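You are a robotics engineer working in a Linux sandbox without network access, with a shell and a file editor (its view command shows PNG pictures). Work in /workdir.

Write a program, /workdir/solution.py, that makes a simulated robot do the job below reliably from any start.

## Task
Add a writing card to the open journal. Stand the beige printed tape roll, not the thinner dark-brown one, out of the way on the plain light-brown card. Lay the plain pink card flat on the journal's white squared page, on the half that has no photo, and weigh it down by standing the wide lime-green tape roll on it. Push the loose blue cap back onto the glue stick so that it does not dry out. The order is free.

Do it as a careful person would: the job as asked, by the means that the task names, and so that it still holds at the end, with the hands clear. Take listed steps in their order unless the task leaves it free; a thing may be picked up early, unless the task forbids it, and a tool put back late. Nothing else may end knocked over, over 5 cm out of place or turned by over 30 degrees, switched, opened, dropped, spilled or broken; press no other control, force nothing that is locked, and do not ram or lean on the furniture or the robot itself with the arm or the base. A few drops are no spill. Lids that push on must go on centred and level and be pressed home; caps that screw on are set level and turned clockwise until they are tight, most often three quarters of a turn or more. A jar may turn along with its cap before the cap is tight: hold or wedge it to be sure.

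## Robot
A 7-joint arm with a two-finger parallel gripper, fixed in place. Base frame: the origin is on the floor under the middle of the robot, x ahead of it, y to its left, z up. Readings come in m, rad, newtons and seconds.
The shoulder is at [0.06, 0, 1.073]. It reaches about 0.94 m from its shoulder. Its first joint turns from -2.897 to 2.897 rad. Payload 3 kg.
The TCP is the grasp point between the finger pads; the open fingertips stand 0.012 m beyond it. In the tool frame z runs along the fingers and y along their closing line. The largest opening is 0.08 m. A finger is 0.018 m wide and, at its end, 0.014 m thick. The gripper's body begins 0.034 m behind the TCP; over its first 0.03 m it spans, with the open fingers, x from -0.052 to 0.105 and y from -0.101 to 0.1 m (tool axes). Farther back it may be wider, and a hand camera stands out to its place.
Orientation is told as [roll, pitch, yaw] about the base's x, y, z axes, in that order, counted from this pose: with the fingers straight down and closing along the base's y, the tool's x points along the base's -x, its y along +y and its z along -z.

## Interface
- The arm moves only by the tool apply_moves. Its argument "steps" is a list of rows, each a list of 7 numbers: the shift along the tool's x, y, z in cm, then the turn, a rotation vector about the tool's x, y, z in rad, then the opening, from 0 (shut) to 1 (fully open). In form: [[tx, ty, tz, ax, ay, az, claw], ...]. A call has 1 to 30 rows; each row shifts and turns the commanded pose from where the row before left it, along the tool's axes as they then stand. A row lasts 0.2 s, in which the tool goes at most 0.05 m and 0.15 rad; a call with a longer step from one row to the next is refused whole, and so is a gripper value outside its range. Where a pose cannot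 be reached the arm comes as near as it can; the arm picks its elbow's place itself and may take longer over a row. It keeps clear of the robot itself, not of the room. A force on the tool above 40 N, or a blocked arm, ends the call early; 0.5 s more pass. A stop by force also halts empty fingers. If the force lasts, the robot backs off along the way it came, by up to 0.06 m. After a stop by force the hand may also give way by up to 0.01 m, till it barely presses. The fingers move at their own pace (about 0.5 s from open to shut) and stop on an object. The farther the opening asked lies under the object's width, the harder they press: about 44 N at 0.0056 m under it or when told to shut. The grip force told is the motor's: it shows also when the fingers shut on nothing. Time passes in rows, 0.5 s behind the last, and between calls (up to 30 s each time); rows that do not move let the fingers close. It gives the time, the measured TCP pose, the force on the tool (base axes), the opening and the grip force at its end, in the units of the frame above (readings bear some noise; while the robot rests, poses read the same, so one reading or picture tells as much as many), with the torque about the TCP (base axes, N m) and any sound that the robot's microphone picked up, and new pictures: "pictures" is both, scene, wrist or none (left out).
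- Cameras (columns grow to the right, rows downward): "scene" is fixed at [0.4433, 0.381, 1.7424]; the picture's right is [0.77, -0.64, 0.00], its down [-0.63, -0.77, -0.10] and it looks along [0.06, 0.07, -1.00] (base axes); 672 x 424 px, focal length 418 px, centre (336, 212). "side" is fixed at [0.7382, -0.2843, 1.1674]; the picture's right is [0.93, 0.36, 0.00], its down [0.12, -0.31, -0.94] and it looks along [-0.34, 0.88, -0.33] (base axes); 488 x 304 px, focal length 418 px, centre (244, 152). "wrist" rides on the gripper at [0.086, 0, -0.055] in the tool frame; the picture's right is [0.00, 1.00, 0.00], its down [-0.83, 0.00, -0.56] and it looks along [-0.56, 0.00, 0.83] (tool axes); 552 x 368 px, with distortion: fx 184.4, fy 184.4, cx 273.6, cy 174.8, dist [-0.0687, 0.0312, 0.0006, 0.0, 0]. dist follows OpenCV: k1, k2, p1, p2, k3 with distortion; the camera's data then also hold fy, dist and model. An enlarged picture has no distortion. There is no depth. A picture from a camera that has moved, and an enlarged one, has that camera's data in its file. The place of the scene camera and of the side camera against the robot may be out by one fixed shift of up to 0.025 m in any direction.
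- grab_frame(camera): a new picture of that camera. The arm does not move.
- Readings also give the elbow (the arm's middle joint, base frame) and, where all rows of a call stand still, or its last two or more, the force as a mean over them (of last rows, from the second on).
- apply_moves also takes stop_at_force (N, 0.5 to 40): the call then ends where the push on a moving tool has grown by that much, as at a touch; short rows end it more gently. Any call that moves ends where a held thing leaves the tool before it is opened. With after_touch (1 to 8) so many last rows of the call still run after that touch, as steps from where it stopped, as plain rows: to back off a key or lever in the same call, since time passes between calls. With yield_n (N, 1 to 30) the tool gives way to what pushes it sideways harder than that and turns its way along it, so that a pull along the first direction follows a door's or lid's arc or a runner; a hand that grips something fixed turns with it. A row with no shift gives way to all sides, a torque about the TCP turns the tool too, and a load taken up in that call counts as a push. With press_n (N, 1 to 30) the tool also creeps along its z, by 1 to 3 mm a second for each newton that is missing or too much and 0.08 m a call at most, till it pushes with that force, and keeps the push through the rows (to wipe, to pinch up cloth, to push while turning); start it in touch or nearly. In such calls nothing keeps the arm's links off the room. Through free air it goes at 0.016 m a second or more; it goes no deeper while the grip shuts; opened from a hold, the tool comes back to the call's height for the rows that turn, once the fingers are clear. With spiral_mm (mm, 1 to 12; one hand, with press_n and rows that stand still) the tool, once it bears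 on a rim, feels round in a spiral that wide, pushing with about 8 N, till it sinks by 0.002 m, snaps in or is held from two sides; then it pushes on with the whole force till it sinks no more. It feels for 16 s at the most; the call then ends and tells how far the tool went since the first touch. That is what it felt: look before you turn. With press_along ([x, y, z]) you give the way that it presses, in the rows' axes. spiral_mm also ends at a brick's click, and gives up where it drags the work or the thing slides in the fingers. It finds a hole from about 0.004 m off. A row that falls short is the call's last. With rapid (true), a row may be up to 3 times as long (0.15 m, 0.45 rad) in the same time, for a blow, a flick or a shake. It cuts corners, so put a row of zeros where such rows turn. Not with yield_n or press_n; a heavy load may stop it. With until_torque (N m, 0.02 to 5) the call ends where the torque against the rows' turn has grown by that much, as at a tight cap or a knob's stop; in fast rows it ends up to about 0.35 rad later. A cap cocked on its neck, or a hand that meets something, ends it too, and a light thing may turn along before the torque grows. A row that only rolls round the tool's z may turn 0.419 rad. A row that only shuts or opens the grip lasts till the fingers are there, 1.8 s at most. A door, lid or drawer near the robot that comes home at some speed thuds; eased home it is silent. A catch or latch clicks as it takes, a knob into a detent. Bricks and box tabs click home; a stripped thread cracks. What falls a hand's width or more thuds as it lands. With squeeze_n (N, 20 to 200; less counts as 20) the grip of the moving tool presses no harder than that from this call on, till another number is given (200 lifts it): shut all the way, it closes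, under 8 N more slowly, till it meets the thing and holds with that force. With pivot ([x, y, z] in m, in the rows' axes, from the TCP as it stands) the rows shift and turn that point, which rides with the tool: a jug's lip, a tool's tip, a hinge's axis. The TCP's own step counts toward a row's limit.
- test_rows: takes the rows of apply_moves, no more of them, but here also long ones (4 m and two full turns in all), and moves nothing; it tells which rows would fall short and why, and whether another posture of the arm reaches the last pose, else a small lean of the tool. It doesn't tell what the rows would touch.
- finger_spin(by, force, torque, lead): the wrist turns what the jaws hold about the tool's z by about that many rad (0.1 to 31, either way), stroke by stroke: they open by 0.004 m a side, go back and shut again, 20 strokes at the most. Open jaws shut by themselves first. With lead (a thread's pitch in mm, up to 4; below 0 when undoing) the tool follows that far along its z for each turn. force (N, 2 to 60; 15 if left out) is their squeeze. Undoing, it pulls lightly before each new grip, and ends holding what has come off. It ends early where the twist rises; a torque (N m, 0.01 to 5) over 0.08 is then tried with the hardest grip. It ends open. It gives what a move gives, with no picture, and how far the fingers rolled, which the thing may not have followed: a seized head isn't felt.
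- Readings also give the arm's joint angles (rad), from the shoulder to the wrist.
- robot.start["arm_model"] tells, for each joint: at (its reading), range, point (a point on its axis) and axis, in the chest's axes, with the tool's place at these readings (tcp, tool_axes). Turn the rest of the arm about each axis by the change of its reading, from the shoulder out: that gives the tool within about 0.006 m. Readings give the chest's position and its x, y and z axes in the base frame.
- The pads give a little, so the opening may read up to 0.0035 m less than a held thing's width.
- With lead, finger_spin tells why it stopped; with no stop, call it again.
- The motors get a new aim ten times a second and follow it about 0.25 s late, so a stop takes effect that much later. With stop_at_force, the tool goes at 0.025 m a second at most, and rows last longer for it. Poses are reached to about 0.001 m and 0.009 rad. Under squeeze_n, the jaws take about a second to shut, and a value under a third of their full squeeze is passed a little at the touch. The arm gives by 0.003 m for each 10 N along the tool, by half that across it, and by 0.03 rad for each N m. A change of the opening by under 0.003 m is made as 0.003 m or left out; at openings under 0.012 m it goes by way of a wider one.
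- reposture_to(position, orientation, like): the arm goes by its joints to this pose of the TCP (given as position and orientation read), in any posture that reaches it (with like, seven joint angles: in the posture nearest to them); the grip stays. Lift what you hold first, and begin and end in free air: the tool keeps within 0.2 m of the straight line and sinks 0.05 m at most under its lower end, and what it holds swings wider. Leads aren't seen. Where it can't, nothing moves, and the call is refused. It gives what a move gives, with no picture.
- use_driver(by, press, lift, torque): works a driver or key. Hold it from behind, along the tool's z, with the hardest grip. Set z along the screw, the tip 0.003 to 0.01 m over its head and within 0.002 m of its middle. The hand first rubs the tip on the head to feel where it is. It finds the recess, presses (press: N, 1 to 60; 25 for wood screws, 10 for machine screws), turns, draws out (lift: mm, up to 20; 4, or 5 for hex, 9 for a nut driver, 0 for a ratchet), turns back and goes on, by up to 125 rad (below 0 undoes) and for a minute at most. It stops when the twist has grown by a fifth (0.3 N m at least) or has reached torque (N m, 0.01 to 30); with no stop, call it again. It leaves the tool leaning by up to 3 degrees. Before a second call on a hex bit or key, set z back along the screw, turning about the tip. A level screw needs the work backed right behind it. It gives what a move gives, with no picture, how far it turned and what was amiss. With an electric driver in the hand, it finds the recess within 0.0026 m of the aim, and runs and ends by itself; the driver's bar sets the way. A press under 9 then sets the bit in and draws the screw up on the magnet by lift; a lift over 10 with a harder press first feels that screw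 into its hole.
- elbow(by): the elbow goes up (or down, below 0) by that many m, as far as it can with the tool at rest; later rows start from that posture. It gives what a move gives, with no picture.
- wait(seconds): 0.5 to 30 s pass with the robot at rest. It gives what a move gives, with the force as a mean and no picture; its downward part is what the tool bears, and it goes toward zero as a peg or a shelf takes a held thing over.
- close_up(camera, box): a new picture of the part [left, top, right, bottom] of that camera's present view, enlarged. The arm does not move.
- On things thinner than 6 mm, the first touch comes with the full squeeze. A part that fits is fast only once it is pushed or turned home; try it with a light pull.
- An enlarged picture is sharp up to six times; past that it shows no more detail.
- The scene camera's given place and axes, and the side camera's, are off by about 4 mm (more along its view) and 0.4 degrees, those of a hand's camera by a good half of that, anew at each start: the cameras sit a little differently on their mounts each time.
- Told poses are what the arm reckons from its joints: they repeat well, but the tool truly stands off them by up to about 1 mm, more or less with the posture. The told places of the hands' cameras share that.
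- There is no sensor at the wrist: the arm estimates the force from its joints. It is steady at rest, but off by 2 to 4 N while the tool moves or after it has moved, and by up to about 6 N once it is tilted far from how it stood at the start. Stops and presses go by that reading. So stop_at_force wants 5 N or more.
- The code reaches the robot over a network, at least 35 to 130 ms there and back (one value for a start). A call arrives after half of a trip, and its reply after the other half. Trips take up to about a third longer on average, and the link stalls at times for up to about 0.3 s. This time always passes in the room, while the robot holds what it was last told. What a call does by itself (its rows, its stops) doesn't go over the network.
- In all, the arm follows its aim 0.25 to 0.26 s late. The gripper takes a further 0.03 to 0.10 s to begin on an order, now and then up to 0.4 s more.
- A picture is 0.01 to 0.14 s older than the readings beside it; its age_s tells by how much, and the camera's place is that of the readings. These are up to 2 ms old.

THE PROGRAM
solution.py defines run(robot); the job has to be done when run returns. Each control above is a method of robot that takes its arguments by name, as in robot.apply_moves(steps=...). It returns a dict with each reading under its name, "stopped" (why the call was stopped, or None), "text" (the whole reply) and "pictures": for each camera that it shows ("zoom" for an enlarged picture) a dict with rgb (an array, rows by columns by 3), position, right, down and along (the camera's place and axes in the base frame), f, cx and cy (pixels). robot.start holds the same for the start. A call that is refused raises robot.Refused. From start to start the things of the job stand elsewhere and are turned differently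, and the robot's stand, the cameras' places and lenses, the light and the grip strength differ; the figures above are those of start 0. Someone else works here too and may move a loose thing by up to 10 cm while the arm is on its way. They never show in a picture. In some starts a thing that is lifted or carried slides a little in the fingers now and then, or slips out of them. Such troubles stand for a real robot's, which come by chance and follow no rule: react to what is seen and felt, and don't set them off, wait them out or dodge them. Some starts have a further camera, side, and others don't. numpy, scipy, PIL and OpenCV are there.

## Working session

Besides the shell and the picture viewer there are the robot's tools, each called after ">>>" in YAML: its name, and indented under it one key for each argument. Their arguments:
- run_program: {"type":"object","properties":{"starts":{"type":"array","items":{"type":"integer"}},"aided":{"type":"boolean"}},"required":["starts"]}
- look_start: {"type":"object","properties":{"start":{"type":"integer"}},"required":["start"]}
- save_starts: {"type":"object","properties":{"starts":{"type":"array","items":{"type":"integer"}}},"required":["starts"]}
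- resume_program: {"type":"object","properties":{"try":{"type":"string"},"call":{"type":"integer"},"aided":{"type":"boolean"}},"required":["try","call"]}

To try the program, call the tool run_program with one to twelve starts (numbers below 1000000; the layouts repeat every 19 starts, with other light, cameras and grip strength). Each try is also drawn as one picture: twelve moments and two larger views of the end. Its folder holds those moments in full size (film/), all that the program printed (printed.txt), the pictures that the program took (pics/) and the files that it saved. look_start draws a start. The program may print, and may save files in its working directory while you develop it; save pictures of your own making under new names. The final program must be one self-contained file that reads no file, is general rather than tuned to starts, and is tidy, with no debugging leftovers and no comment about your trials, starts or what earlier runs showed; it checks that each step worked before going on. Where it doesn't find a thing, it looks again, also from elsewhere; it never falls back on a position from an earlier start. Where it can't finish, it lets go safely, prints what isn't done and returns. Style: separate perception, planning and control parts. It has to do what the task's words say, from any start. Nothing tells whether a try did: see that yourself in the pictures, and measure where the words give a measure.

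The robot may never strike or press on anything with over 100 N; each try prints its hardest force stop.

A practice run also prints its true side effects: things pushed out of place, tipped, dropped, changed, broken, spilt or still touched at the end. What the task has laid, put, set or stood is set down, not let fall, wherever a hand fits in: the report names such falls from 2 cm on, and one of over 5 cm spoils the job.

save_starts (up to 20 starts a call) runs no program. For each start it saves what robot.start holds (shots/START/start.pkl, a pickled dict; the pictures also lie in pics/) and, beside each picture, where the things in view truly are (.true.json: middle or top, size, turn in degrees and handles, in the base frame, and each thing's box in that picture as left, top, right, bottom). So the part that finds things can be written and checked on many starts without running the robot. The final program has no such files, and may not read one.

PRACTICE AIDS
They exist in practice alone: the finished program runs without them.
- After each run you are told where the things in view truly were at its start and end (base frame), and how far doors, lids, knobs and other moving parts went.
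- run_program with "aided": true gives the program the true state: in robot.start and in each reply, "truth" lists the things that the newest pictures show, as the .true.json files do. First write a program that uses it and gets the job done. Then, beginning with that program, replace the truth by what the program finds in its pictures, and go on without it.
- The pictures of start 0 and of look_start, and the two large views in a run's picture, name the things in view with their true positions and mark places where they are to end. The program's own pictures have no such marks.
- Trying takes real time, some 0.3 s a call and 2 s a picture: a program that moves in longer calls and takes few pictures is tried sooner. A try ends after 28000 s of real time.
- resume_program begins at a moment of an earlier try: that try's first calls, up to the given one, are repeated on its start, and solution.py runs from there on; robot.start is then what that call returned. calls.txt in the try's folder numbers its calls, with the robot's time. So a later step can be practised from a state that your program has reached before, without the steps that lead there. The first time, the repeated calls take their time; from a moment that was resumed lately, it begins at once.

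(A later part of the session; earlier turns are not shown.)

>>> run_program:
  starts: [1034,1035,1036,1037,1038,1039,1040,1041,1042,1043,1044,1045]
  aided: false

```text
start 1034: the program ran to its end; ended at 290 s after 210 calls; force stops 0; side effects: none; picture: runs/069_start1034/film.png
truly, at the start (base frame, m): vintage label tape roll middle [0.645, -0.479, 0.767], turned -175.0 degrees; kraft journalling card middle [0.431, -0.295, 0.75], turned -37.0 degrees; pink journalling card middle [0.348, -0.492, 0.75], turned 73.0 degrees; squared page lower half top [0.649, -0.471, 0.754], turned -88.0 degrees; wide lime tape roll middle [0.681, -0.209, 0.766], turned 67.0 degrees; glue stick middle [0.253, -0.621, 0.79], turned -94.0 degrees; pen cap middle [0.499, -0.16, 0.756], turned -88.0 degrees; black journal pen middle [0.497, -0.106, 0.755], turned -88.0 degrees; meadow sticker photo middle [0.566, -0.077, 0.751], turned -90.0 degrees; floral washi strip middle [0.642, -0.08, 0.751], turned -89.0 degrees; beach sticker photo middle [0.566, 0.007, 0.751], turned -90.0 degrees; sticker liner board middle [0.63, -0.035, 0.751], turned -90.0 degrees; star washi strip middle [0.678, -0.08, 0.751], turned -91.0 degrees; vintage washi strip middle [0.642, 0.01, 0.751], turned -88.0 degrees; word sticker middle [0.724, -0.09, 0.751], turned -90.0 degrees; long ochre card middle [0.757, -0.255, 0.75], turned -72.0 degrees
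truly, at the end (base frame, m): vintage label tape roll middle [0.431, -0.296, 0.763], turned -174.0 degrees; kraft journalling card middle [0.431, -0.295, 0.75], turned -37.0 degrees; pink journalling card middle [0.65, -0.47, 0.755], turned 90.0 degrees; squared page lower half top [0.649, -0.471, 0.754], turned -88.0 degrees; wide lime tape roll middle [0.649, -0.471, 0.771], turned 33.0 degrees; glue stick middle [0.254, -0.621, 0.79], turned -94.0 degrees; glue cap middle [0.254, -0.621, 0.829], turned -102.0 degrees; bead page marker middle [0.593, -0.537, 0.755], turned to 0.4 degrees (shut -100.0, open 100.0); bead page marker middle [0.592, -0.521, 0.755], turned to 0.4 degrees (shut -100.0, open 100.0); double-sided tape roll middle [0.538, -0.838, 0.754], turned 177.0 degrees; small kraft tape roll middle [0.61, -0.723, 0.756], turned -168.0 degrees
truly, parts that move: bead page marker turns from -100 (shut) to 100 (open) degrees: 0.4 at the start, 0.4 to 0.4 on the way, 0.4 at the end; bead page marker turns from -100 (shut) to 100 (open) degrees: 0.4 at the start, 0.4 to 0.4 on the way, 0.4 at the end; squared page turns from 0 (shut) to 180 (open) degrees: 180 at the start, 180 to 180 on the way, 180 at the end; journal front cover turns from 0 (shut) to 180 (open) degrees: 180 at the start, 180 to 180 on the way, 180 at the end; checked page turns from 0 (shut) to 180 (open) degrees: -0 at the start, -0 to -0 on the way, -0 at the end; tea-stained page turns from 0 (shut) to 180 (open) degrees: -0 at the start, -0 to -0 on the way, -0 at the end; blue page turns from 0 (shut) to 180 (open) degrees: -0 at the start, -0 to -0 on the way, -0 at the end; bead page marker turns from -100 (shut) to 100 (open) degrees: 0.4 at the start, 0.4 to 0.4 on the way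, 0.4 at the end
All done.

start 1035: the program ran to its end; ended at 409 s after 253 calls; force stops 0; side effects: none; picture: runs/069_start1035/film.png
truly, at the start (base frame, m): vintage label tape roll middle [0.597, 0.552, 0.767], turned 152.0 degrees; kraft journalling card middle [0.228, 0.458, 0.75], turned -107.0 degrees; pink journalling card middle [0.327, 0.315, 0.75], turned 86.0 degrees; squared page lower half top [0.58, 0.551, 0.754], turned -43.0 degrees; wide lime tape roll middle [0.417, 0.758, 0.766], turned 112.0 degrees; glue stick middle [0.637, -0.063, 0.79], turned -111.0 degrees; glue cap middle [0.566, 0.269, 0.764], turned -45.0 degrees; double-sided tape roll middle [0.761, 0.212, 0.754], turned -138.0 degrees; small kraft tape roll middle [0.731, 0.345, 0.756], turned -123.0 degrees; playground photo middle [0.791, 0.286, 0.751], its own corners [[0.728, 0.261, 0.751], [0.791, 0.218, 0.751], [0.854, 0.31, 0.751], [0.791, 0.353, 0.751]], 100% lying open; botanical book page middle [0.803, 0.269, 0.75], its own corners [[0.714, 0.233, 0.75], [0.822, 0.175, 0.75], [0.893, 0.305, 0.75], [0.785, 0.364, 0.75]], 100% lying open; bead page marker middle [0.587, 0.464, 0.755], turned to 0.4 degrees (shut -100.0, open 100.0)
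truly, at the end (base frame, m): vintage label tape roll middle [0.228, 0.459, 0.763], turned 176.0 degrees; kraft journalling card middle [0.228, 0.458, 0.75], turned -107.0 degrees; pink journalling card middle [0.577, 0.554, 0.755], turned 135.0 degrees; squared page lower half top [0.58, 0.551, 0.754], turned -43.0 degrees; wide lime tape roll middle [0.576, 0.555, 0.771], turned 95.0 degrees; glue stick middle [0.636, -0.062, 0.79], turned -112.0 degrees; glue cap middle [0.636, -0.062, 0.829], turned -79.0 degrees; double-sided tape roll middle [0.761, 0.212, 0.754], turned -138.0 degrees; botanical book page middle [0.803, 0.269, 0.75], its own corners [[0.714, 0.233, 0.75], [0.822, 0.175, 0.75], [0.893, 0.305, 0.75], [0.785, 0.364, 0.75]], 100% lying open; playground photo middle [0.791, 0.286, 0.751], its own corners [[0.728, 0.261, 0.751], [0.791, 0.218, 0.751], [0.854, 0.31, 0.751], [0.791, 0.353, 0.751]], 100% lying open; poem page middle [0.878, 0.233, 0.751], its own corners [[0.762, 0.275, 0.751], [0.814, 0.128, 0.75], [0.991, 0.192, 0.763], [0.942, 0.338, 0.75]], 100% lying open; small kraft tape roll middle [0.731, 0.345, 0.756], turned -123.0 degrees
truly, parts that move: bead page marker turns from -100 (shut) to 100 (open) degrees: 0.4 at the start, 0.4 to 0.4 on the way, 0.4 at the end; bead page marker turns from -100 (shut) to 100 (open) degrees: 0.4 at the start, 0.4 to 0.4 on the way, 0.4 at the end; bead page marker turns from -100 (shut) to 100 (open) degrees: 0.4 at the start, 0.4 to 0.4 on the way, 0.4 at the end; squared page turns from 0 (shut) to 180 (open) degrees: 180 at the start, 180 to 180 on the way, 180 at the end; journal front cover turns from 0 (shut) to 180 (open) degrees: 180 at the start, 180 to 180 on the way, 180 at the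 end; checked page turns from 0 (shut) to 180 (open) degrees: -0 at the start, -0 to -0 on the way, -0 at the end; tea-stained page turns from 0 (shut) to 180 (open) degrees: -0 at the start, -0 to -0 on the way, -0 at the end; blue page turns from 0 (shut) to 180 (open) degrees: -0 at the start, -0 to -0 on the way, -0 at the end
All done.

start 1036: the program ran to its end; ended at 328 s after 239 calls; force stops 0; side effects: none; picture: runs/069_start1036/film.png
truly, at the start (base frame, m): vintage label tape roll middle [0.48, 0.678, 0.767], turned -7.0 degrees; kraft journalling card middle [0.286, 0.458, 0.75], turned 129.0 degrees; pink journalling card middle [0.415, 0.345, 0.75], turned -33.0 degrees; squared page lower half top [0.471, 0.699, 0.754], turned 2.0 degrees; wide lime tape roll middle [0.209, 0.731, 0.766], turned 157.0 degrees; glue stick middle [0.579, 0.323, 0.79], turned -175.0 degrees; black journal pen middle [0.106, 0.547, 0.755], turned 2.0 degrees; beach sticker photo middle [-0.007, 0.616, 0.751], turned 0.0 degrees; meadow sticker photo middle [0.077, 0.616, 0.751], turned 0.0 degrees; pen cap middle [0.16, 0.549, 0.756], turned 2.0 degrees; sticker liner board middle [0.035, 0.68, 0.751], turned 0.0 degrees; vintage washi strip middle [-0.01, 0.692, 0.751], turned 2.0 degrees; floral washi strip middle [0.08, 0.692, 0.751], turned 1.0 degrees; navy washi strip middle [-0.01, 0.728, 0.751], turned 0.0 degrees; star washi strip middle [0.08, 0.728, 0.751], turned -1.0 degrees; cream journalling card middle [-0.115, 0.69, 0.75], turned 4.0 degrees
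truly, at the end (base frame, m): vintage label tape roll middle [0.284, 0.457, 0.763], turned 4.0 degrees; kraft journalling card middle [0.286, 0.457, 0.75], turned 129.0 degrees; pink journalling card middle [0.471, 0.7, 0.755], turned 0.0 degrees; squared page lower half top [0.471, 0.699, 0.754], turned 2.0 degrees; wide lime tape roll middle [0.471, 0.698, 0.771], turned 138.0 degrees; glue stick middle [0.578, 0.322, 0.79], turned -173.0 degrees; glue cap middle [0.578, 0.322, 0.829], turned -24.0 degrees; bead page marker middle [0.521, 0.642, 0.755], turned to 0.4 degrees (shut -100.0, open 100.0); bead page marker middle [0.537, 0.643, 0.755], turned to 0.4 degrees (shut -100.0, open 100.0); small kraft tape roll middle [0.723, 0.66, 0.756], turned -78.0 degrees; double-sided tape roll middle [0.838, 0.588, 0.754], turned -93.0 degrees
truly, parts that move: bead page marker turns from -100 (shut) to 100 (open) degrees: 0.4 at the start, 0.4 to 0.4 on the way, 0.4 at the end; bead page marker turns from -100 (shut) to 100 (open) degrees: 0.4 at the start, 0.4 to 0.4 on the way, 0.4 at the end; squared page turns from 0 (shut) to 180 (open) degrees: 180 at the start, 180 to 180.1 on the way, 180 at the end; journal front cover turns from 0 (shut) to 180 (open) degrees: 180 at the start, 180 to 180 on the way, 180 at the end; bead page marker turns from -100 (shut) to 100 (open) degrees: 0.4 at the start, 0.4 to 0.4 on the way, 0.4 at the end; checked page turns from 0 (shut) to 180 (open) degrees: -0 at the start, -0.1 to -0 on the way, -0.1 at the end; tea-stained page turns from 0 (shut) to 180 (open) degrees: -0 at the start, -0 to -0 on the way, -0 at the end; blue page turns from 0 (shut) to 180 (open) degrees: -0 at the start, -0 to -0 on the way, -0 at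 the end
Setback: it slipped out of the fingers
All done.

start 1037: the program ran to its end; ended at 302 s after 224 calls; force stops 0; side effects: none; picture: runs/069_start1037/film.png
truly, at the start (base frame, m): vintage label tape roll middle [0.44, 0.679, 0.767], turned 4.0 degrees; kraft journalling card middle [0.243, 0.448, 0.75], turned -141.0 degrees; pink journalling card middle [0.354, 0.379, 0.75], turned -8.0 degrees; squared page lower half top [0.421, 0.699, 0.754], turned 2.0 degrees; wide lime tape roll middle [0.159, 0.731, 0.766], turned 157.0 degrees; glue stick middle [0.725, 0.286, 0.79], turned -111.0 degrees; glue cap middle [0.61, 0.49, 0.764], turned 0.0 degrees
truly, at the end (base frame, m): vintage label tape roll middle [0.245, 0.45, 0.763], turned 8.0 degrees; kraft journalling card middle [0.243, 0.448, 0.75], turned -141.0 degrees; pink journalling card middle [0.419, 0.7, 0.755], turned 0.0 degrees; squared page lower half top [0.421, 0.699, 0.754], turned 2.0 degrees; wide lime tape roll middle [0.419, 0.699, 0.771], turned 138.0 degrees; glue stick middle [0.725, 0.285, 0.79], turned -111.0 degrees; glue cap middle [0.725, 0.285, 0.829], turned -35.0 degrees; double-sided tape roll middle [0.788, 0.588, 0.754], turned -93.0 degrees; small kraft tape roll middle [0.673, 0.66, 0.756], turned -78.0 degrees; playground photo middle [0.758, 0.661, 0.751], its own corners [[0.73, 0.599, 0.751], [0.806, 0.613, 0.751], [0.785, 0.723, 0.751], [0.71, 0.709, 0.751]], 100% lying open; botanical book page middle [0.778, 0.658, 0.75], its own corners [[0.74, 0.57, 0.75], [0.858, 0.605, 0.75], [0.816, 0.747, 0.75], [0.698, 0.712, 0.75]], 100% lying open; bead page marker middle [0.487, 0.643, 0.755], turned to 0.4 degrees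 (shut -100.0, open 100.0)
truly, parts that move: bead page marker turns from -100 (shut) to 100 (open) degrees: 0.4 at the start, 0.4 to 0.4 on the way, 0.4 at the end; bead page marker turns from -100 (shut) to 100 (open) degrees: 0.4 at the start, 0.4 to 0.4 on the way, 0.4 at the end; squared page turns from 0 (shut) to 180 (open) degrees: 180 at the start, 180 to 180 on the way, 180 at the end; journal front cover turns from 0 (shut) to 180 (open) degrees: 180 at the start, 180 to 180 on the way, 180 at the end; checked page turns from 0 (shut) to 180 (open) degrees: -0 at the start, -0 to -0 on the way, -0 at the end; tea-stained page turns from 0 (shut) to 180 (open) degrees: -0 at the start, -0 to -0 on the way, -0 at the end; blue page turns from 0 (shut) to 180 (open) degrees: -0 at the start, -0 to -0 on the way, -0 at the end; wallet flap turns from 179 (shut) to 0 (open) degrees: -0 at the start, -0 to -0 on the way, -0 at the end
Setback: the beige roll has moved
All done.

start 1038: the program ran to its end; ended at 366 s after 282 calls; force stops 1, the hardest at 45 N; side effects: none; picture: runs/069_start1038/film.png
truly, at the start (base frame, m): vintage label tape roll middle [0.4, 0.698, 0.767], turned -172.0 degrees; kraft journalling card middle [0.258, 0.447, 0.75], turned -95.0 degrees; pink journalling card middle [0.352, 0.417, 0.75], turned 179.0 degrees; squared page lower half top [0.421, 0.699, 0.754], turned 2.0 degrees; wide lime tape roll middle [0.159, 0.731, 0.766], turned 157.0 degrees; glue stick middle [0.53, 0.357, 0.79], turned 154.0 degrees; pen cap middle [0.11, 0.549, 0.756], turned 2.0 degrees; black journal pen middle [0.056, 0.547, 0.755], turned 2.0 degrees; meadow sticker photo middle [0.027, 0.616, 0.751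], turned 0.0 degrees; beach sticker photo middle [-0.057, 0.616, 0.751], turned 0.0 degrees; floral washi strip middle [0.03, 0.692, 0.751], turned 1.0 degrees; sticker liner board middle [-0.015, 0.68, 0.751], turned 0.0 degrees; star washi strip middle [0.03, 0.728, 0.751], turned -1.0 degrees; vintage washi strip middle [-0.06, 0.692, 0.751], turned 2.0 degrees
truly, at the end (base frame, m): vintage label tape roll middle [0.259, 0.449, 0.763], turned -172.0 degrees; kraft journalling card middle [0.258, 0.447, 0.75], turned -95.0 degrees; pink journalling card middle [0.42, 0.699, 0.755], turned -179.0 degrees; squared page lower half top [0.421, 0.699, 0.754], turned 2.0 degrees; wide lime tape roll middle [0.422, 0.701, 0.771], turned 124.0 degrees; glue stick middle [0.53, 0.357, 0.79], turned 154.0 degrees; glue cap middle [0.53, 0.357, 0.829], turned -17.0 degrees; bead page marker middle [0.471, 0.642, 0.755], turned to 0.4 degrees (shut -100.0, open 100.0); bead page marker middle [0.487, 0.643, 0.755], turned to 0.4 degrees (shut -100.0, open 100.0); small kraft tape roll middle [0.673, 0.66, 0.756], turned -78.0 degrees; double-sided tape roll middle [0.788, 0.588, 0.754], turned -93.0 degrees
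truly, parts that move: bead page marker turns from -100 (shut) to 100 (open) degrees: 0.4 at the start, 0.4 to 0.4 on the way, 0.4 at the end; bead page marker turns from -100 (shut) to 100 (open) degrees: 0.4 at the start, 0.4 to 0.4 on the way, 0.4 at the end; squared page turns from 0 (shut) to 180 (open) degrees: 180 at the start, 180 to 180 on the way, 180 at the end; journal front cover turns from 0 (shut) to 180 (open) degrees: 180 at the start, 180 to 180 on the way, 180 at the end; checked page turns from 0 (shut) to 180 (open) degrees: -0 at the start, -0 to -0 on the way, -0 at the end; tea-stained page turns from 0 (shut) to 180 (open) degrees: -0 at the start, -0 to -0 on the way, -0 at the end; blue page turns from 0 (shut) to 180 (open) degrees: -0 at the start, -0 to -0 on the way, -0 at the end; wallet flap turns from 179 (shut) to 0 (open) degrees: -0 at the start, -0 to -0 on the way, -0 at the end
Setback: it slipped out of the fingers
Setback: the lime roll has moved
All done.

start 1039: the program ran to its end; ended at 314 s after 230 calls; force stops 1, the hardest at 40 N; side effects: none; picture: runs/069_start1039/film.png
truly, at the start (base frame, m): vintage label tape roll middle [0.689, -0.349, 0.767], turned 79.0 degrees; kraft journalling card middle [0.44, -0.197, 0.75], turned 116.0 degrees; pink journalling card middle [0.314, -0.337, 0.75], turned 58.0 degrees; squared page lower half top [0.699, -0.371, 0.754], turned -88.0 degrees; wide lime tape roll middle [0.731, -0.109, 0.766], turned 67.0 degrees; glue stick middle [0.404, -0.423, 0.79], turned 107.0 degrees
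truly, at the end (base frame, m): vintage label tape roll middle [0.44, -0.198, 0.763], turned 80.0 degrees; kraft journalling card middle [0.44, -0.197, 0.75], turned 116.0 degrees; pink journalling card middle [0.7, -0.37, 0.755], turned 90.0 degrees; squared page lower half top [0.699, -0.371, 0.754], turned -88.0 degrees; wide lime tape roll middle [0.698, -0.371, 0.771], turned -11.0 degrees; glue stick middle [0.404, -0.423, 0.79], turned 107.0 degrees; glue cap middle [0.404, -0.423, 0.829], turned -99.0 degrees; bead page marker middle [0.642, -0.421, 0.755], turned to 0.4 degrees (shut -100.0, open 100.0); bead page marker middle [0.643, -0.438, 0.755], turned to 0.4 degrees (shut -100.0, open 100.0); pen cap middle [0.549, -0.06, 0.756], turned -88.0 degrees; small kraft tape roll middle [0.66, -0.623, 0.756], turned -168.0 degrees; squared page middle [0.755, -0.371, 0.754], turned to 180.0 degrees (shut 0.0, open 180.0); journal front cover middle [0.755, -0.37, 0.752], turned to 180.0 degrees (shut 0.0, open 180.0); checked page middle [0.758, -0.468, 0.757], turned to -0.0 degrees (shut 0.0, open 180.0); tea-stained page middle [0.758, -0.47, 0.756], turned to -0.0 degrees (shut 0.0, open 180.0); blue page middle [0.758, -0.472, 0.755], turned to -0.0 degrees (shut 0.0, open 180.0)
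truly, parts that move: bead page marker turns from -100 (shut) to 100 (open) degrees: 0.4 at the start, 0.4 to 0.4 on the way, 0.4 at the end; bead page marker turns from -100 (shut) to 100 (open) degrees: 0.4 at the start, 0.4 to 0.4 on the way, 0.4 at the end; squared page turns from 0 (shut) to 180 (open) degrees: 180 at the start, 180 to 180 on the way, 180 at the end; journal front cover turns from 0 (shut) to 180 (open) degrees: 180 at the start, 180 to 180 on the way, 180 at the end; bead page marker turns from -100 (shut) to 100 (open) degrees: 0.4 at the start, 0.4 to 0.4 on the way, 0.4 at the end; checked page turns from 0 (shut) to 180 (open) degrees: -0 at the start, -0 to -0 on the way, -0 at the end; tea-stained page turns from 0 (shut) to 180 (open) degrees: -0 at the start, -0 to -0 on the way, -0 at the end; blue page turns from 0 (shut) to 180 (open) degrees: -0 at the start, -0 to -0 on the way, -0 at the end
Setback: the lime roll has moved
All done.

start 1040: the program ran to its end; ended at 291 s after 213 calls; force stops 0; side effects: none; picture: runs/069_start1040/film.png
truly, at the start (base frame, m): vintage label tape roll middle [0.65, -0.347, 0.767], turned 35.0 degrees; kraft journalling card middle [0.45, -0.229, 0.75], turned -52.0 degrees; pink journalling card middle [0.307, -0.284, 0.75], turned 82.0 degrees; squared page lower half top [0.649, -0.371, 0.754], turned -88.0 degrees; wide lime tape roll middle [0.681, -0.109, 0.766], turned 67.0 degrees; glue stick middle [0.244, -0.561, 0.79], turned 52.0 degrees; glue cap middle [0.44, -0.56, 0.764], turned -90.0 degrees; bead page marker middle [0.592, -0.421, 0.755], turned to 0.4 degrees (shut -100.0, open 100.0); bead page marker middle [0.593, -0.437, 0.755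], turned to 0.4 degrees (shut -100.0, open 100.0)
truly, at the end (base frame, m): vintage label tape roll middle [0.451, -0.229, 0.763], turned 34.0 degrees; kraft journalling card middle [0.45, -0.229, 0.75], turned -52.0 degrees; pink journalling card middle [0.65, -0.367, 0.755], turned 90.0 degrees; squared page lower half top [0.649, -0.371, 0.754], turned -88.0 degrees; wide lime tape roll middle [0.648, -0.368, 0.771], turned 45.0 degrees; glue stick middle [0.244, -0.56, 0.79], turned 52.0 degrees; glue cap middle [0.244, -0.56, 0.829], turned -106.0 degrees; bead page marker middle [0.593, -0.437, 0.755], turned to 0.4 degrees (shut -100.0, open 100.0); bead page marker middle [0.592, -0.421, 0.755], turned to 0.4 degrees (shut -100.0, open 100.0); double-sided tape roll middle [0.538, -0.738, 0.754], turned 177.0 degrees; small kraft tape roll middle [0.61, -0.623, 0.756], turned -168.0 degrees
truly, parts that move: bead page marker turns from -100 (shut) to 100 (open) degrees: 0.4 at the start, 0.4 to 0.4 on the way, 0.4 at the end; bead page marker turns from -100 (shut) to 100 (open) degrees: 0.4 at the start, 0.4 to 0.4 on the way, 0.4 at the end; squared page turns from 0 (shut) to 180 (open) degrees: 180 at the start, 180 to 180.1 on the way, 180 at the end; journal front cover turns from 0 (shut) to 180 (open) degrees: 180 at the start, 180 to 180 on the way, 180 at the end; checked page turns from 0 (shut) to 180 (open) degrees: -0 at the start, -0 to -0 on the way, -0 at the end; tea-stained page turns from 0 (shut) to 180 (open) degrees: -0 at the start, -0 to -0 on the way, -0 at the end; blue page turns from 0 (shut) to 180 (open) degrees: -0 at the start, -0 to -0 on the way, -0 at the end; wallet flap turns from 179 (shut) to 0 (open) degrees: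 -0 at the start, -0 to -0 on the way, -0 at the end
All done.

start 1041: the program ran to its end; ended at 361 s after 275 calls; force stops 0; side effects: none; picture: runs/069_start1041/film.png
truly, at the start (base frame, m): vintage label tape roll middle [0.347, 0.706, 0.767], turned 72.0 degrees; kraft journalling card middle [0.216, 0.392, 0.75], turned 165.0 degrees; pink journalling card middle [0.338, 0.32, 0.75], turned 124.0 degrees; squared page lower half top [0.371, 0.699, 0.754], turned 2.0 degrees; wide lime tape roll middle [0.109, 0.731, 0.766], turned 157.0 degrees; glue stick middle [0.508, 0.406, 0.79], turned -173.0 degrees; glue cap middle [0.56, 0.49, 0.764], turned 0.0 degrees; bead page marker middle [0.421, 0.642, 0.755], turned to 0.4 degrees (shut -100.0, open 100.0); bead page marker middle [0.437, 0.643, 0.755], turned to 0.4 degrees (shut -100.0, open 100.0)
truly, at the end (base frame, m): vintage label tape roll middle [0.218, 0.392, 0.763], turned 72.0 degrees; kraft journalling card middle [0.216, 0.392, 0.75], turned 165.0 degrees; pink journalling card middle [0.37, 0.7, 0.755], turned -179.0 degrees; squared page lower half top [0.371, 0.699, 0.754], turned 2.0 degrees; wide lime tape roll middle [0.372, 0.698, 0.771], turned 134.0 degrees; glue stick middle [0.508, 0.406, 0.79], turned -173.0 degrees; glue cap middle [0.508, 0.406, 0.829], turned -174.0 degrees; bead page marker middle [0.437, 0.643, 0.755], turned to 0.4 degrees (shut -100.0, open 100.0); bead page marker middle [0.421, 0.642, 0.755], turned to 0.4 degrees (shut -100.0, open 100.0); small kraft tape roll middle [0.623, 0.66, 0.756], turned -78.0 degrees; double-sided tape roll middle [0.738, 0.588, 0.754], turned -93.0 degrees; playground photo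 middle [0.708, 0.661, 0.751], its own corners [[0.68, 0.599, 0.751], [0.756, 0.613, 0.751], [0.735, 0.723, 0.751], [0.66, 0.709, 0.751]], 100% lying open; black tape roll middle [0.617, 0.719, 0.756], turned -125.0 degrees; botanical book page middle [0.728, 0.658, 0.75], its own corners [[0.69, 0.57, 0.75], [0.808, 0.605, 0.75], [0.766, 0.747, 0.75], [0.648, 0.712, 0.75]], 100% lying open; checked page middle [0.468, 0.758, 0.757], turned to -0.0 degrees (shut 0.0, open 180.0); tea-stained page middle [0.47, 0.758, 0.756], turned to -0.0 degrees (shut 0.0, open 180.0)
truly, parts that move: bead page marker turns from -100 (shut) to 100 (open) degrees: 0.4 at the start, 0.4 to 0.4 on the way, 0.4 at the end; bead page marker turns from -100 (shut) to 100 (open) degrees: 0.4 at the start, 0.4 to 0.4 on the way, 0.4 at the end; squared page turns from 0 (shut) to 180 (open) degrees: 180 at the start, 180 to 180 on the way, 180 at the end; journal front cover turns from 0 (shut) to 180 (open) degrees: 180 at the start, 180 to 180 on the way, 180 at the end; checked page turns from 0 (shut) to 180 (open) degrees: -0 at the start, -0 to -0 on the way, -0 at the end; tea-stained page turns from 0 (shut) to 180 (open) degrees: -0 at the start, -0 to -0 on the way, -0 at the end; blue page turns from 0 (shut) to 180 (open) degrees: -0 at the start, -0 to -0 on the way, -0 at the end; wallet flap turns from 179 (shut) to 0 (open) degrees: -0 at the start, -0 to -0 on the way, -0 at the end
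Setback: the lime roll has moved
Setback: it slipped out of the fingers
Setback: it slipped out of the fingers
All done.

start 1042: the program ran to its end; ended at 293 s after 210 calls; force stops 0; side effects: none; picture: runs/069_start1042/film.png
truly, at the start (base frame, m): vintage label tape roll middle [0.427, 0.702, 0.767], turned -28.0 degrees; kraft journalling card middle [0.247, 0.372, 0.75], turned 46.0 degrees; pink journalling card middle [0.36, 0.333, 0.75], turned -172.0 degrees; squared page lower half top [0.421, 0.699, 0.754], turned 2.0 degrees; wide lime tape roll middle [0.159, 0.731, 0.766], turned 157.0 degrees; glue stick middle [0.708, 0.338, 0.79], turned -61.0 degrees; pen cap middle [0.11, 0.549, 0.756], turned 2.0 degrees; black journal pen middle [0.056, 0.547, 0.755], turned 2.0 degrees; meadow sticker photo middle [0.027, 0.616, 0.751], turned 0.0 degrees; beach sticker photo middle [-0.057, 0.616, 0.751], turned 0.0 degrees; floral washi strip middle [0.03, 0.692, 0.751], turned 1.0 degrees; sticker liner board middle [-0.015, 0.68, 0.751], turned 0.0 degrees
truly, at the end (base frame, m): vintage label tape roll middle [0.247, 0.373, 0.763], turned -26.0 degrees; kraft journalling card middle [0.247, 0.372, 0.75], turned 46.0 degrees; pink journalling card middle [0.419, 0.7, 0.755], turned -180.0 degrees; squared page lower half top [0.421, 0.699, 0.754], turned 2.0 degrees; wide lime tape roll middle [0.419, 0.701, 0.771], turned 137.0 degrees; glue stick middle [0.708, 0.34, 0.79], turned -61.0 degrees; glue cap middle [0.708, 0.34, 0.829], turned -15.0 degrees; double-sided tape roll middle [0.788, 0.588, 0.754], turned -93.0 degrees; small kraft tape roll middle [0.673, 0.66, 0.756], turned -78.0 degrees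; playground photo middle [0.758, 0.661, 0.751], its own corners [[0.73, 0.599, 0.751], [0.806, 0.613, 0.751], [0.785, 0.723, 0.751], [0.71, 0.709, 0.751]], 100% lying open; botanical book page middle [0.778, 0.658, 0.75], its own corners [[0.74, 0.57, 0.75], [0.858, 0.605, 0.75], [0.816, 0.747, 0.75], [0.698, 0.712, 0.75]], 100% lying open; bead page marker middle [0.487, 0.643, 0.755], turned to 0.4 degrees (shut -100.0, open 100.0); bead page marker middle [0.471, 0.642, 0.755], turned to 0.4 degrees (shut -100.0, open 100.0); black tape roll middle [0.667, 0.719, 0.756], turned -125.0 degrees; navy tape roll middle [0.744, 0.715, 0.757], turned 16.0 degrees; poem page middle [0.856, 0.685, 0.751], its own corners [[0.745, 0.633, 0.751], [0.885, 0.566, 0.75], [0.965, 0.737, 0.763], [0.828, 0.805, 0.75]], 100% lying open
truly, parts that move: bead page marker turns from -100 (shut) to 100 (open) degrees: 0.4 at the start, 0.4 to 0.4 on the way, 0.4 at the end; squared page turns from 0 (shut) to 180 (open) degrees: 180 at the start, 180 to 180 on the way, 180 at the end; journal front cover turns from 0 (shut) to 180 (open) degrees: 180 at the start, 180 to 180 on the way, 180 at the end; checked page turns from 0 (shut) to 180 (open) degrees: -0 at the start, -0 to -0 on the way, -0 at the end; tea-stained page turns from 0 (shut) to 180 (open) degrees: -0 at the start, -0 to -0 on the way, -0 at the end; blue page turns from 0 (shut) to 180 (open) degrees: -0 at the start, -0 to -0 on the way, -0 at the end; bead page marker turns from -100 (shut) to 100 (open) degrees: 0.4 at the start, 0.4 to 0.4 on the way, 0.4 at the end; bead page marker turns from -100 (shut) to 100 (open) degrees: 0.4 at the start, 0.4 to 0.4 on the way, 0.4 at the end
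All done.

start 1043: the program ran to its end; ended at 326 s after 220 calls; force stops 0; side effects: none; picture: runs/069_start1043/film.png
truly, at the start (base frame, m): vintage label tape roll middle [0.64, -0.478, 0.767], turned -143.0 degrees; kraft journalling card middle [0.35, -0.303, 0.75], turned 45.0 degrees; pink journalling card middle [0.262, -0.461, 0.75], turned -179.0 degrees; squared page lower half top [0.649, -0.471, 0.754], turned -88.0 degrees; wide lime tape roll middle [0.681, -0.209, 0.766], turned 67.0 degrees; glue stick middle [0.254, -0.764, 0.79], turned -97.0 degrees
truly, at the end (base frame, m): vintage label tape roll middle [0.351, -0.302, 0.763], turned -151.0 degrees; kraft journalling card middle [0.35, -0.303, 0.75], turned 45.0 degrees; pink journalling card middle [0.65, -0.469, 0.755], turned -90.0 degrees; squared page lower half top [0.649, -0.471, 0.754], turned -88.0 degrees; wide lime tape roll middle [0.649, -0.467, 0.771], turned 33.0 degrees; glue stick middle [0.253, -0.763, 0.79], turned -96.0 degrees; glue cap middle [0.253, -0.763, 0.829], turned -105.0 degrees; double-sided tape roll middle [0.538, -0.838, 0.754], turned 177.0 degrees; small kraft tape roll middle [0.61, -0.723, 0.756], turned -168.0 degrees; playground photo middle [0.611, -0.808, 0.751], its own corners [[0.549, -0.78, 0.751], [0.563, -0.856, 0.751], [0.673, -0.835, 0.751], [0.659, -0.76, 0.751]], 100% lying open; botanical book page middle [0.608, -0.828, 0.75], its own corners [[0.52, -0.79, 0.75], [0.555, -0.908, 0.75], [0.697, -0.866, 0.75], [0.662, -0.748, 0.75]], 100% lying open; bead page marker middle [0.593, -0.537, 0.755], turned to 0.4 degrees (shut -100.0, open 100.0); bead page marker middle [0.592, -0.521, 0.755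], turned to 0.4 degrees (shut -100.0, open 100.0)
truly, parts that move: bead page marker turns from -100 (shut) to 100 (open) degrees: 0.4 at the start, 0.4 to 0.4 on the way, 0.4 at the end; bead page marker turns from -100 (shut) to 100 (open) degrees: 0.4 at the start, 0.4 to 0.4 on the way, 0.4 at the end; squared page turns from 0 (shut) to 180 (open) degrees: 180 at the start, 180 to 180 on the way, 180 at the end; journal front cover turns from 0 (shut) to 180 (open) degrees: 180 at the start, 180 to 180 on the way, 180 at the end; checked page turns from 0 (shut) to 180 (open) degrees: -0 at the start, -0 to -0 on the way, -0 at the end; tea-stained page turns from 0 (shut) to 180 (open) degrees: -0 at the start, -0 to -0 on the way, -0 at the end; blue page turns from 0 (shut) to 180 (open) degrees: -0 at the start, -0 to -0 on the way, -0 at the end; wallet flap turns from 179 (shut) to 0 (open) degrees: -0 at the start, -0 to -0 on the way, -0 at the end
All done.

start 1044: the program ran to its end; ended at 280 s after 210 calls; force stops 0; side effects: none; picture: runs/069_start1044/film.png
truly, at the start (base frame, m): vintage label tape roll middle [0.398, 0.695, 0.767], turned -103.0 degrees; kraft journalling card middle [0.282, 0.497, 0.75], turned -90.0 degrees; pink journalling card middle [0.407, 0.449, 0.75], turned 159.0 degrees; squared page lower half top [0.421, 0.699, 0.754], turned 2.0 degrees; wide lime tape roll middle [0.159, 0.731, 0.766], turned 157.0 degrees; glue stick middle [0.758, 0.347, 0.79], turned 161.0 degrees; pen cap middle [0.11, 0.549, 0.756], turned 2.0 degrees; black journal pen middle [0.056, 0.547, 0.755], turned 2.0 degrees
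truly, at the end (base frame, m): vintage label tape roll middle [0.282, 0.498, 0.763], turned -100.0 degrees; kraft journalling card middle [0.282, 0.497, 0.75], turned -90.0 degrees; pink journalling card middle [0.42, 0.7, 0.755], turned -180.0 degrees; squared page lower half top [0.421, 0.699, 0.754], turned 2.0 degrees; wide lime tape roll middle [0.421, 0.698, 0.771], turned 137.0 degrees; glue stick middle [0.758, 0.348, 0.79], turned 161.0 degrees; glue cap middle [0.758, 0.348, 0.829], turned -16.0 degrees; double-sided tape roll middle [0.788, 0.588, 0.754], turned -93.0 degrees; small kraft tape roll middle [0.673, 0.66, 0.756], turned -78.0 degrees; playground photo middle [0.758, 0.661, 0.751], its own corners [[0.73, 0.599, 0.751], [0.806, 0.613, 0.751], [0.785, 0.723, 0.751], [0.71, 0.709, 0.751]], 100% lying open; botanical book page middle [0.778, 0.658, 0.75], its own corners [[0.74, 0.57, 0.75], [0.858, 0.605, 0.75], [0.816, 0.747, 0.75], [0.698, 0.712, 0.75]], 100% lying open; poem page middle [0.856, 0.685, 0.751], its own corners [[0.745, 0.633, 0.751], [0.885, 0.566, 0.75], [0.965, 0.737, 0.763], [0.828, 0.805, 0.75]], 100% lying open; navy tape roll middle [0.744, 0.715, 0.757], turned 16.0 degrees; bead page marker middle [0.487, 0.643, 0.755], turned to 0.4 degrees (shut -100.0, open 100.0); black tape roll middle [0.667, 0.719, 0.756], turned -125.0 degrees; bead page marker middle [0.471, 0.642, 0.755], turned to 0.4 degrees (shut -100.0, open 100.0)
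truly, parts that move: bead page marker turns from -100 (shut) to 100 (open) degrees: 0.4 at the start, 0.4 to 0.4 on the way, 0.4 at the end; bead page marker turns from -100 (shut) to 100 (open) degrees: 0.4 at the start, 0.4 to 0.4 on the way, 0.4 at the end; squared page turns from 0 (shut) to 180 (open) degrees: 180 at the start, 180 to 180 on the way, 180 at the end; journal front cover turns from 0 (shut) to 180 (open) degrees: 180 at the start, 180 to 180 on the way, 180 at the end; checked page turns from 0 (shut) to 180 (open) degrees: -0 at the start, -0 to -0 on the way, -0 at the end; tea-stained page turns from 0 (shut) to 180 (open) degrees: -0 at the start, -0 to -0 on the way, -0 at the end; blue page turns from 0 (shut) to 180 (open) degrees: -0 at the start, -0 to -0 on the way, -0 at the end; wallet flap turns from 179 (shut) to 0 (open) degrees: -0 at the start, -0 to -0 on the way, -0 at the end
All done.

start 1045: the program ran to its end; ended at 324 s after 251 calls; force stops 0; side effects: none; picture: runs/069_start1045/film.png
truly, at the start (base frame, m): vintage label tape roll middle [0.449, 0.684, 0.767], turned -25.0 degrees; kraft journalling card middle [0.346, 0.486, 0.75], turned 51.0 degrees; pink journalling card middle [0.413, 0.318, 0.75], turned -154.0 degrees; squared page lower half top [0.471, 0.699, 0.754], turned 2.0 degrees; wide lime tape roll middle [0.209, 0.731, 0.766], turned 157.0 degrees; glue stick middle [0.759, 0.343, 0.79], turned 45.0 degrees
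truly, at the end (base frame, m): vintage label tape roll middle [0.345, 0.484, 0.763], turned -28.0 degrees; kraft journalling card middle [0.347, 0.486, 0.75], turned 51.0 degrees; pink journalling card middle [0.472, 0.7, 0.755], turned -180.0 degrees; squared page lower half top [0.471, 0.699, 0.754], turned 2.0 degrees; wide lime tape roll middle [0.472, 0.699, 0.771], turned 138.0 degrees; glue stick middle [0.76, 0.343, 0.79], turned 45.0 degrees; glue cap middle [0.76, 0.343, 0.829], turned -14.0 degrees; double-sided tape roll middle [0.838, 0.588, 0.754], turned -93.0 degrees; small kraft tape roll middle [0.723, 0.66, 0.756], turned -78.0 degrees; playground photo middle [0.808, 0.661, 0.751], its own corners [[0.78, 0.599, 0.751], [0.856, 0.613, 0.751], [0.835, 0.723, 0.751], [0.76, 0.709, 0.751]], 100% lying open; botanical book page middle [0.828, 0.658, 0.75], its own corners [[0.79, 0.57, 0.75], [0.908, 0.605, 0.75], [0.866, 0.747, 0.75], [0.748, 0.712, 0.75]], 100% lying open; bead page marker middle [0.537, 0.643, 0.755], turned to 0.4 degrees (shut -100.0, open 100.0); bead page marker middle [0.521, 0.642, 0.755], turned to 0.4 degrees (shut -100.0, open 100.0); black tape roll middle [0.717, 0.719, 0.756], turned -125.0 degrees; navy tape roll middle [0.794, 0.715, 0.757], turned 16.0 degrees; poem page middle [0.906, 0.685, 0.751], its own corners [[0.795, 0.633, 0.751], [0.935, 0.566, 0.75], [1.015, 0.737, 0.763], [0.878, 0.805, 0.75]], 100% lying open
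truly, parts that move: bead page marker turns from -100 (shut) to 100 (open) degrees: 0.4 at the start, 0.4 to 0.4 on the way, 0.4 at the end; bead page marker turns from -100 (shut) to 100 (open) degrees: 0.4 at the start, 0.4 to 0.4 on the way, 0.4 at the end; squared page turns from 0 (shut) to 180 (open) degrees: 180 at the start, 180 to 180 on the way, 180 at the end; journal front cover turns from 0 (shut) to 180 (open) degrees: 180 at the start, 180 to 180 on the way, 180 at the end; checked page turns from 0 (shut) to 180 (open) degrees: -0 at the start, -0 to -0 on the way, -0 at the end; tea-stained page turns from 0 (shut) to 180 (open) degrees: -0 at the start, -0 to -0 on the way, -0 at the end; blue page turns from 0 (shut) to 180 (open) degrees: -0 at the start, -0 to -0 on the way, -0 at the end; wallet flap turns from 179 (shut) to 0 (open) degrees: -0 at the start, -0 to -0 on the way, -0 at the end
Setback: it slipped out of the fingers
All done.
```

```bash
cd /workdir && ls runs/069_start1038 && grep -n -i "force\b.*stop\|stopped\|above 40" runs/069_start1038/calls.txt | head -20; echo; head -5 runs/069_start1038/calls.txt | cut -c1-300; echo; grep -n -i "stop" runs/069_start1039/calls.txt | cut -c1-260 | head -40
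```

```text
calls.txt
film
film.png
pics
printed.txt
solution.py

1 3.9 s apply_moves
2 4.0 s close_up
3 7.2 s apply_moves
4 7.3 s close_up
5 10.5 s apply_moves
```

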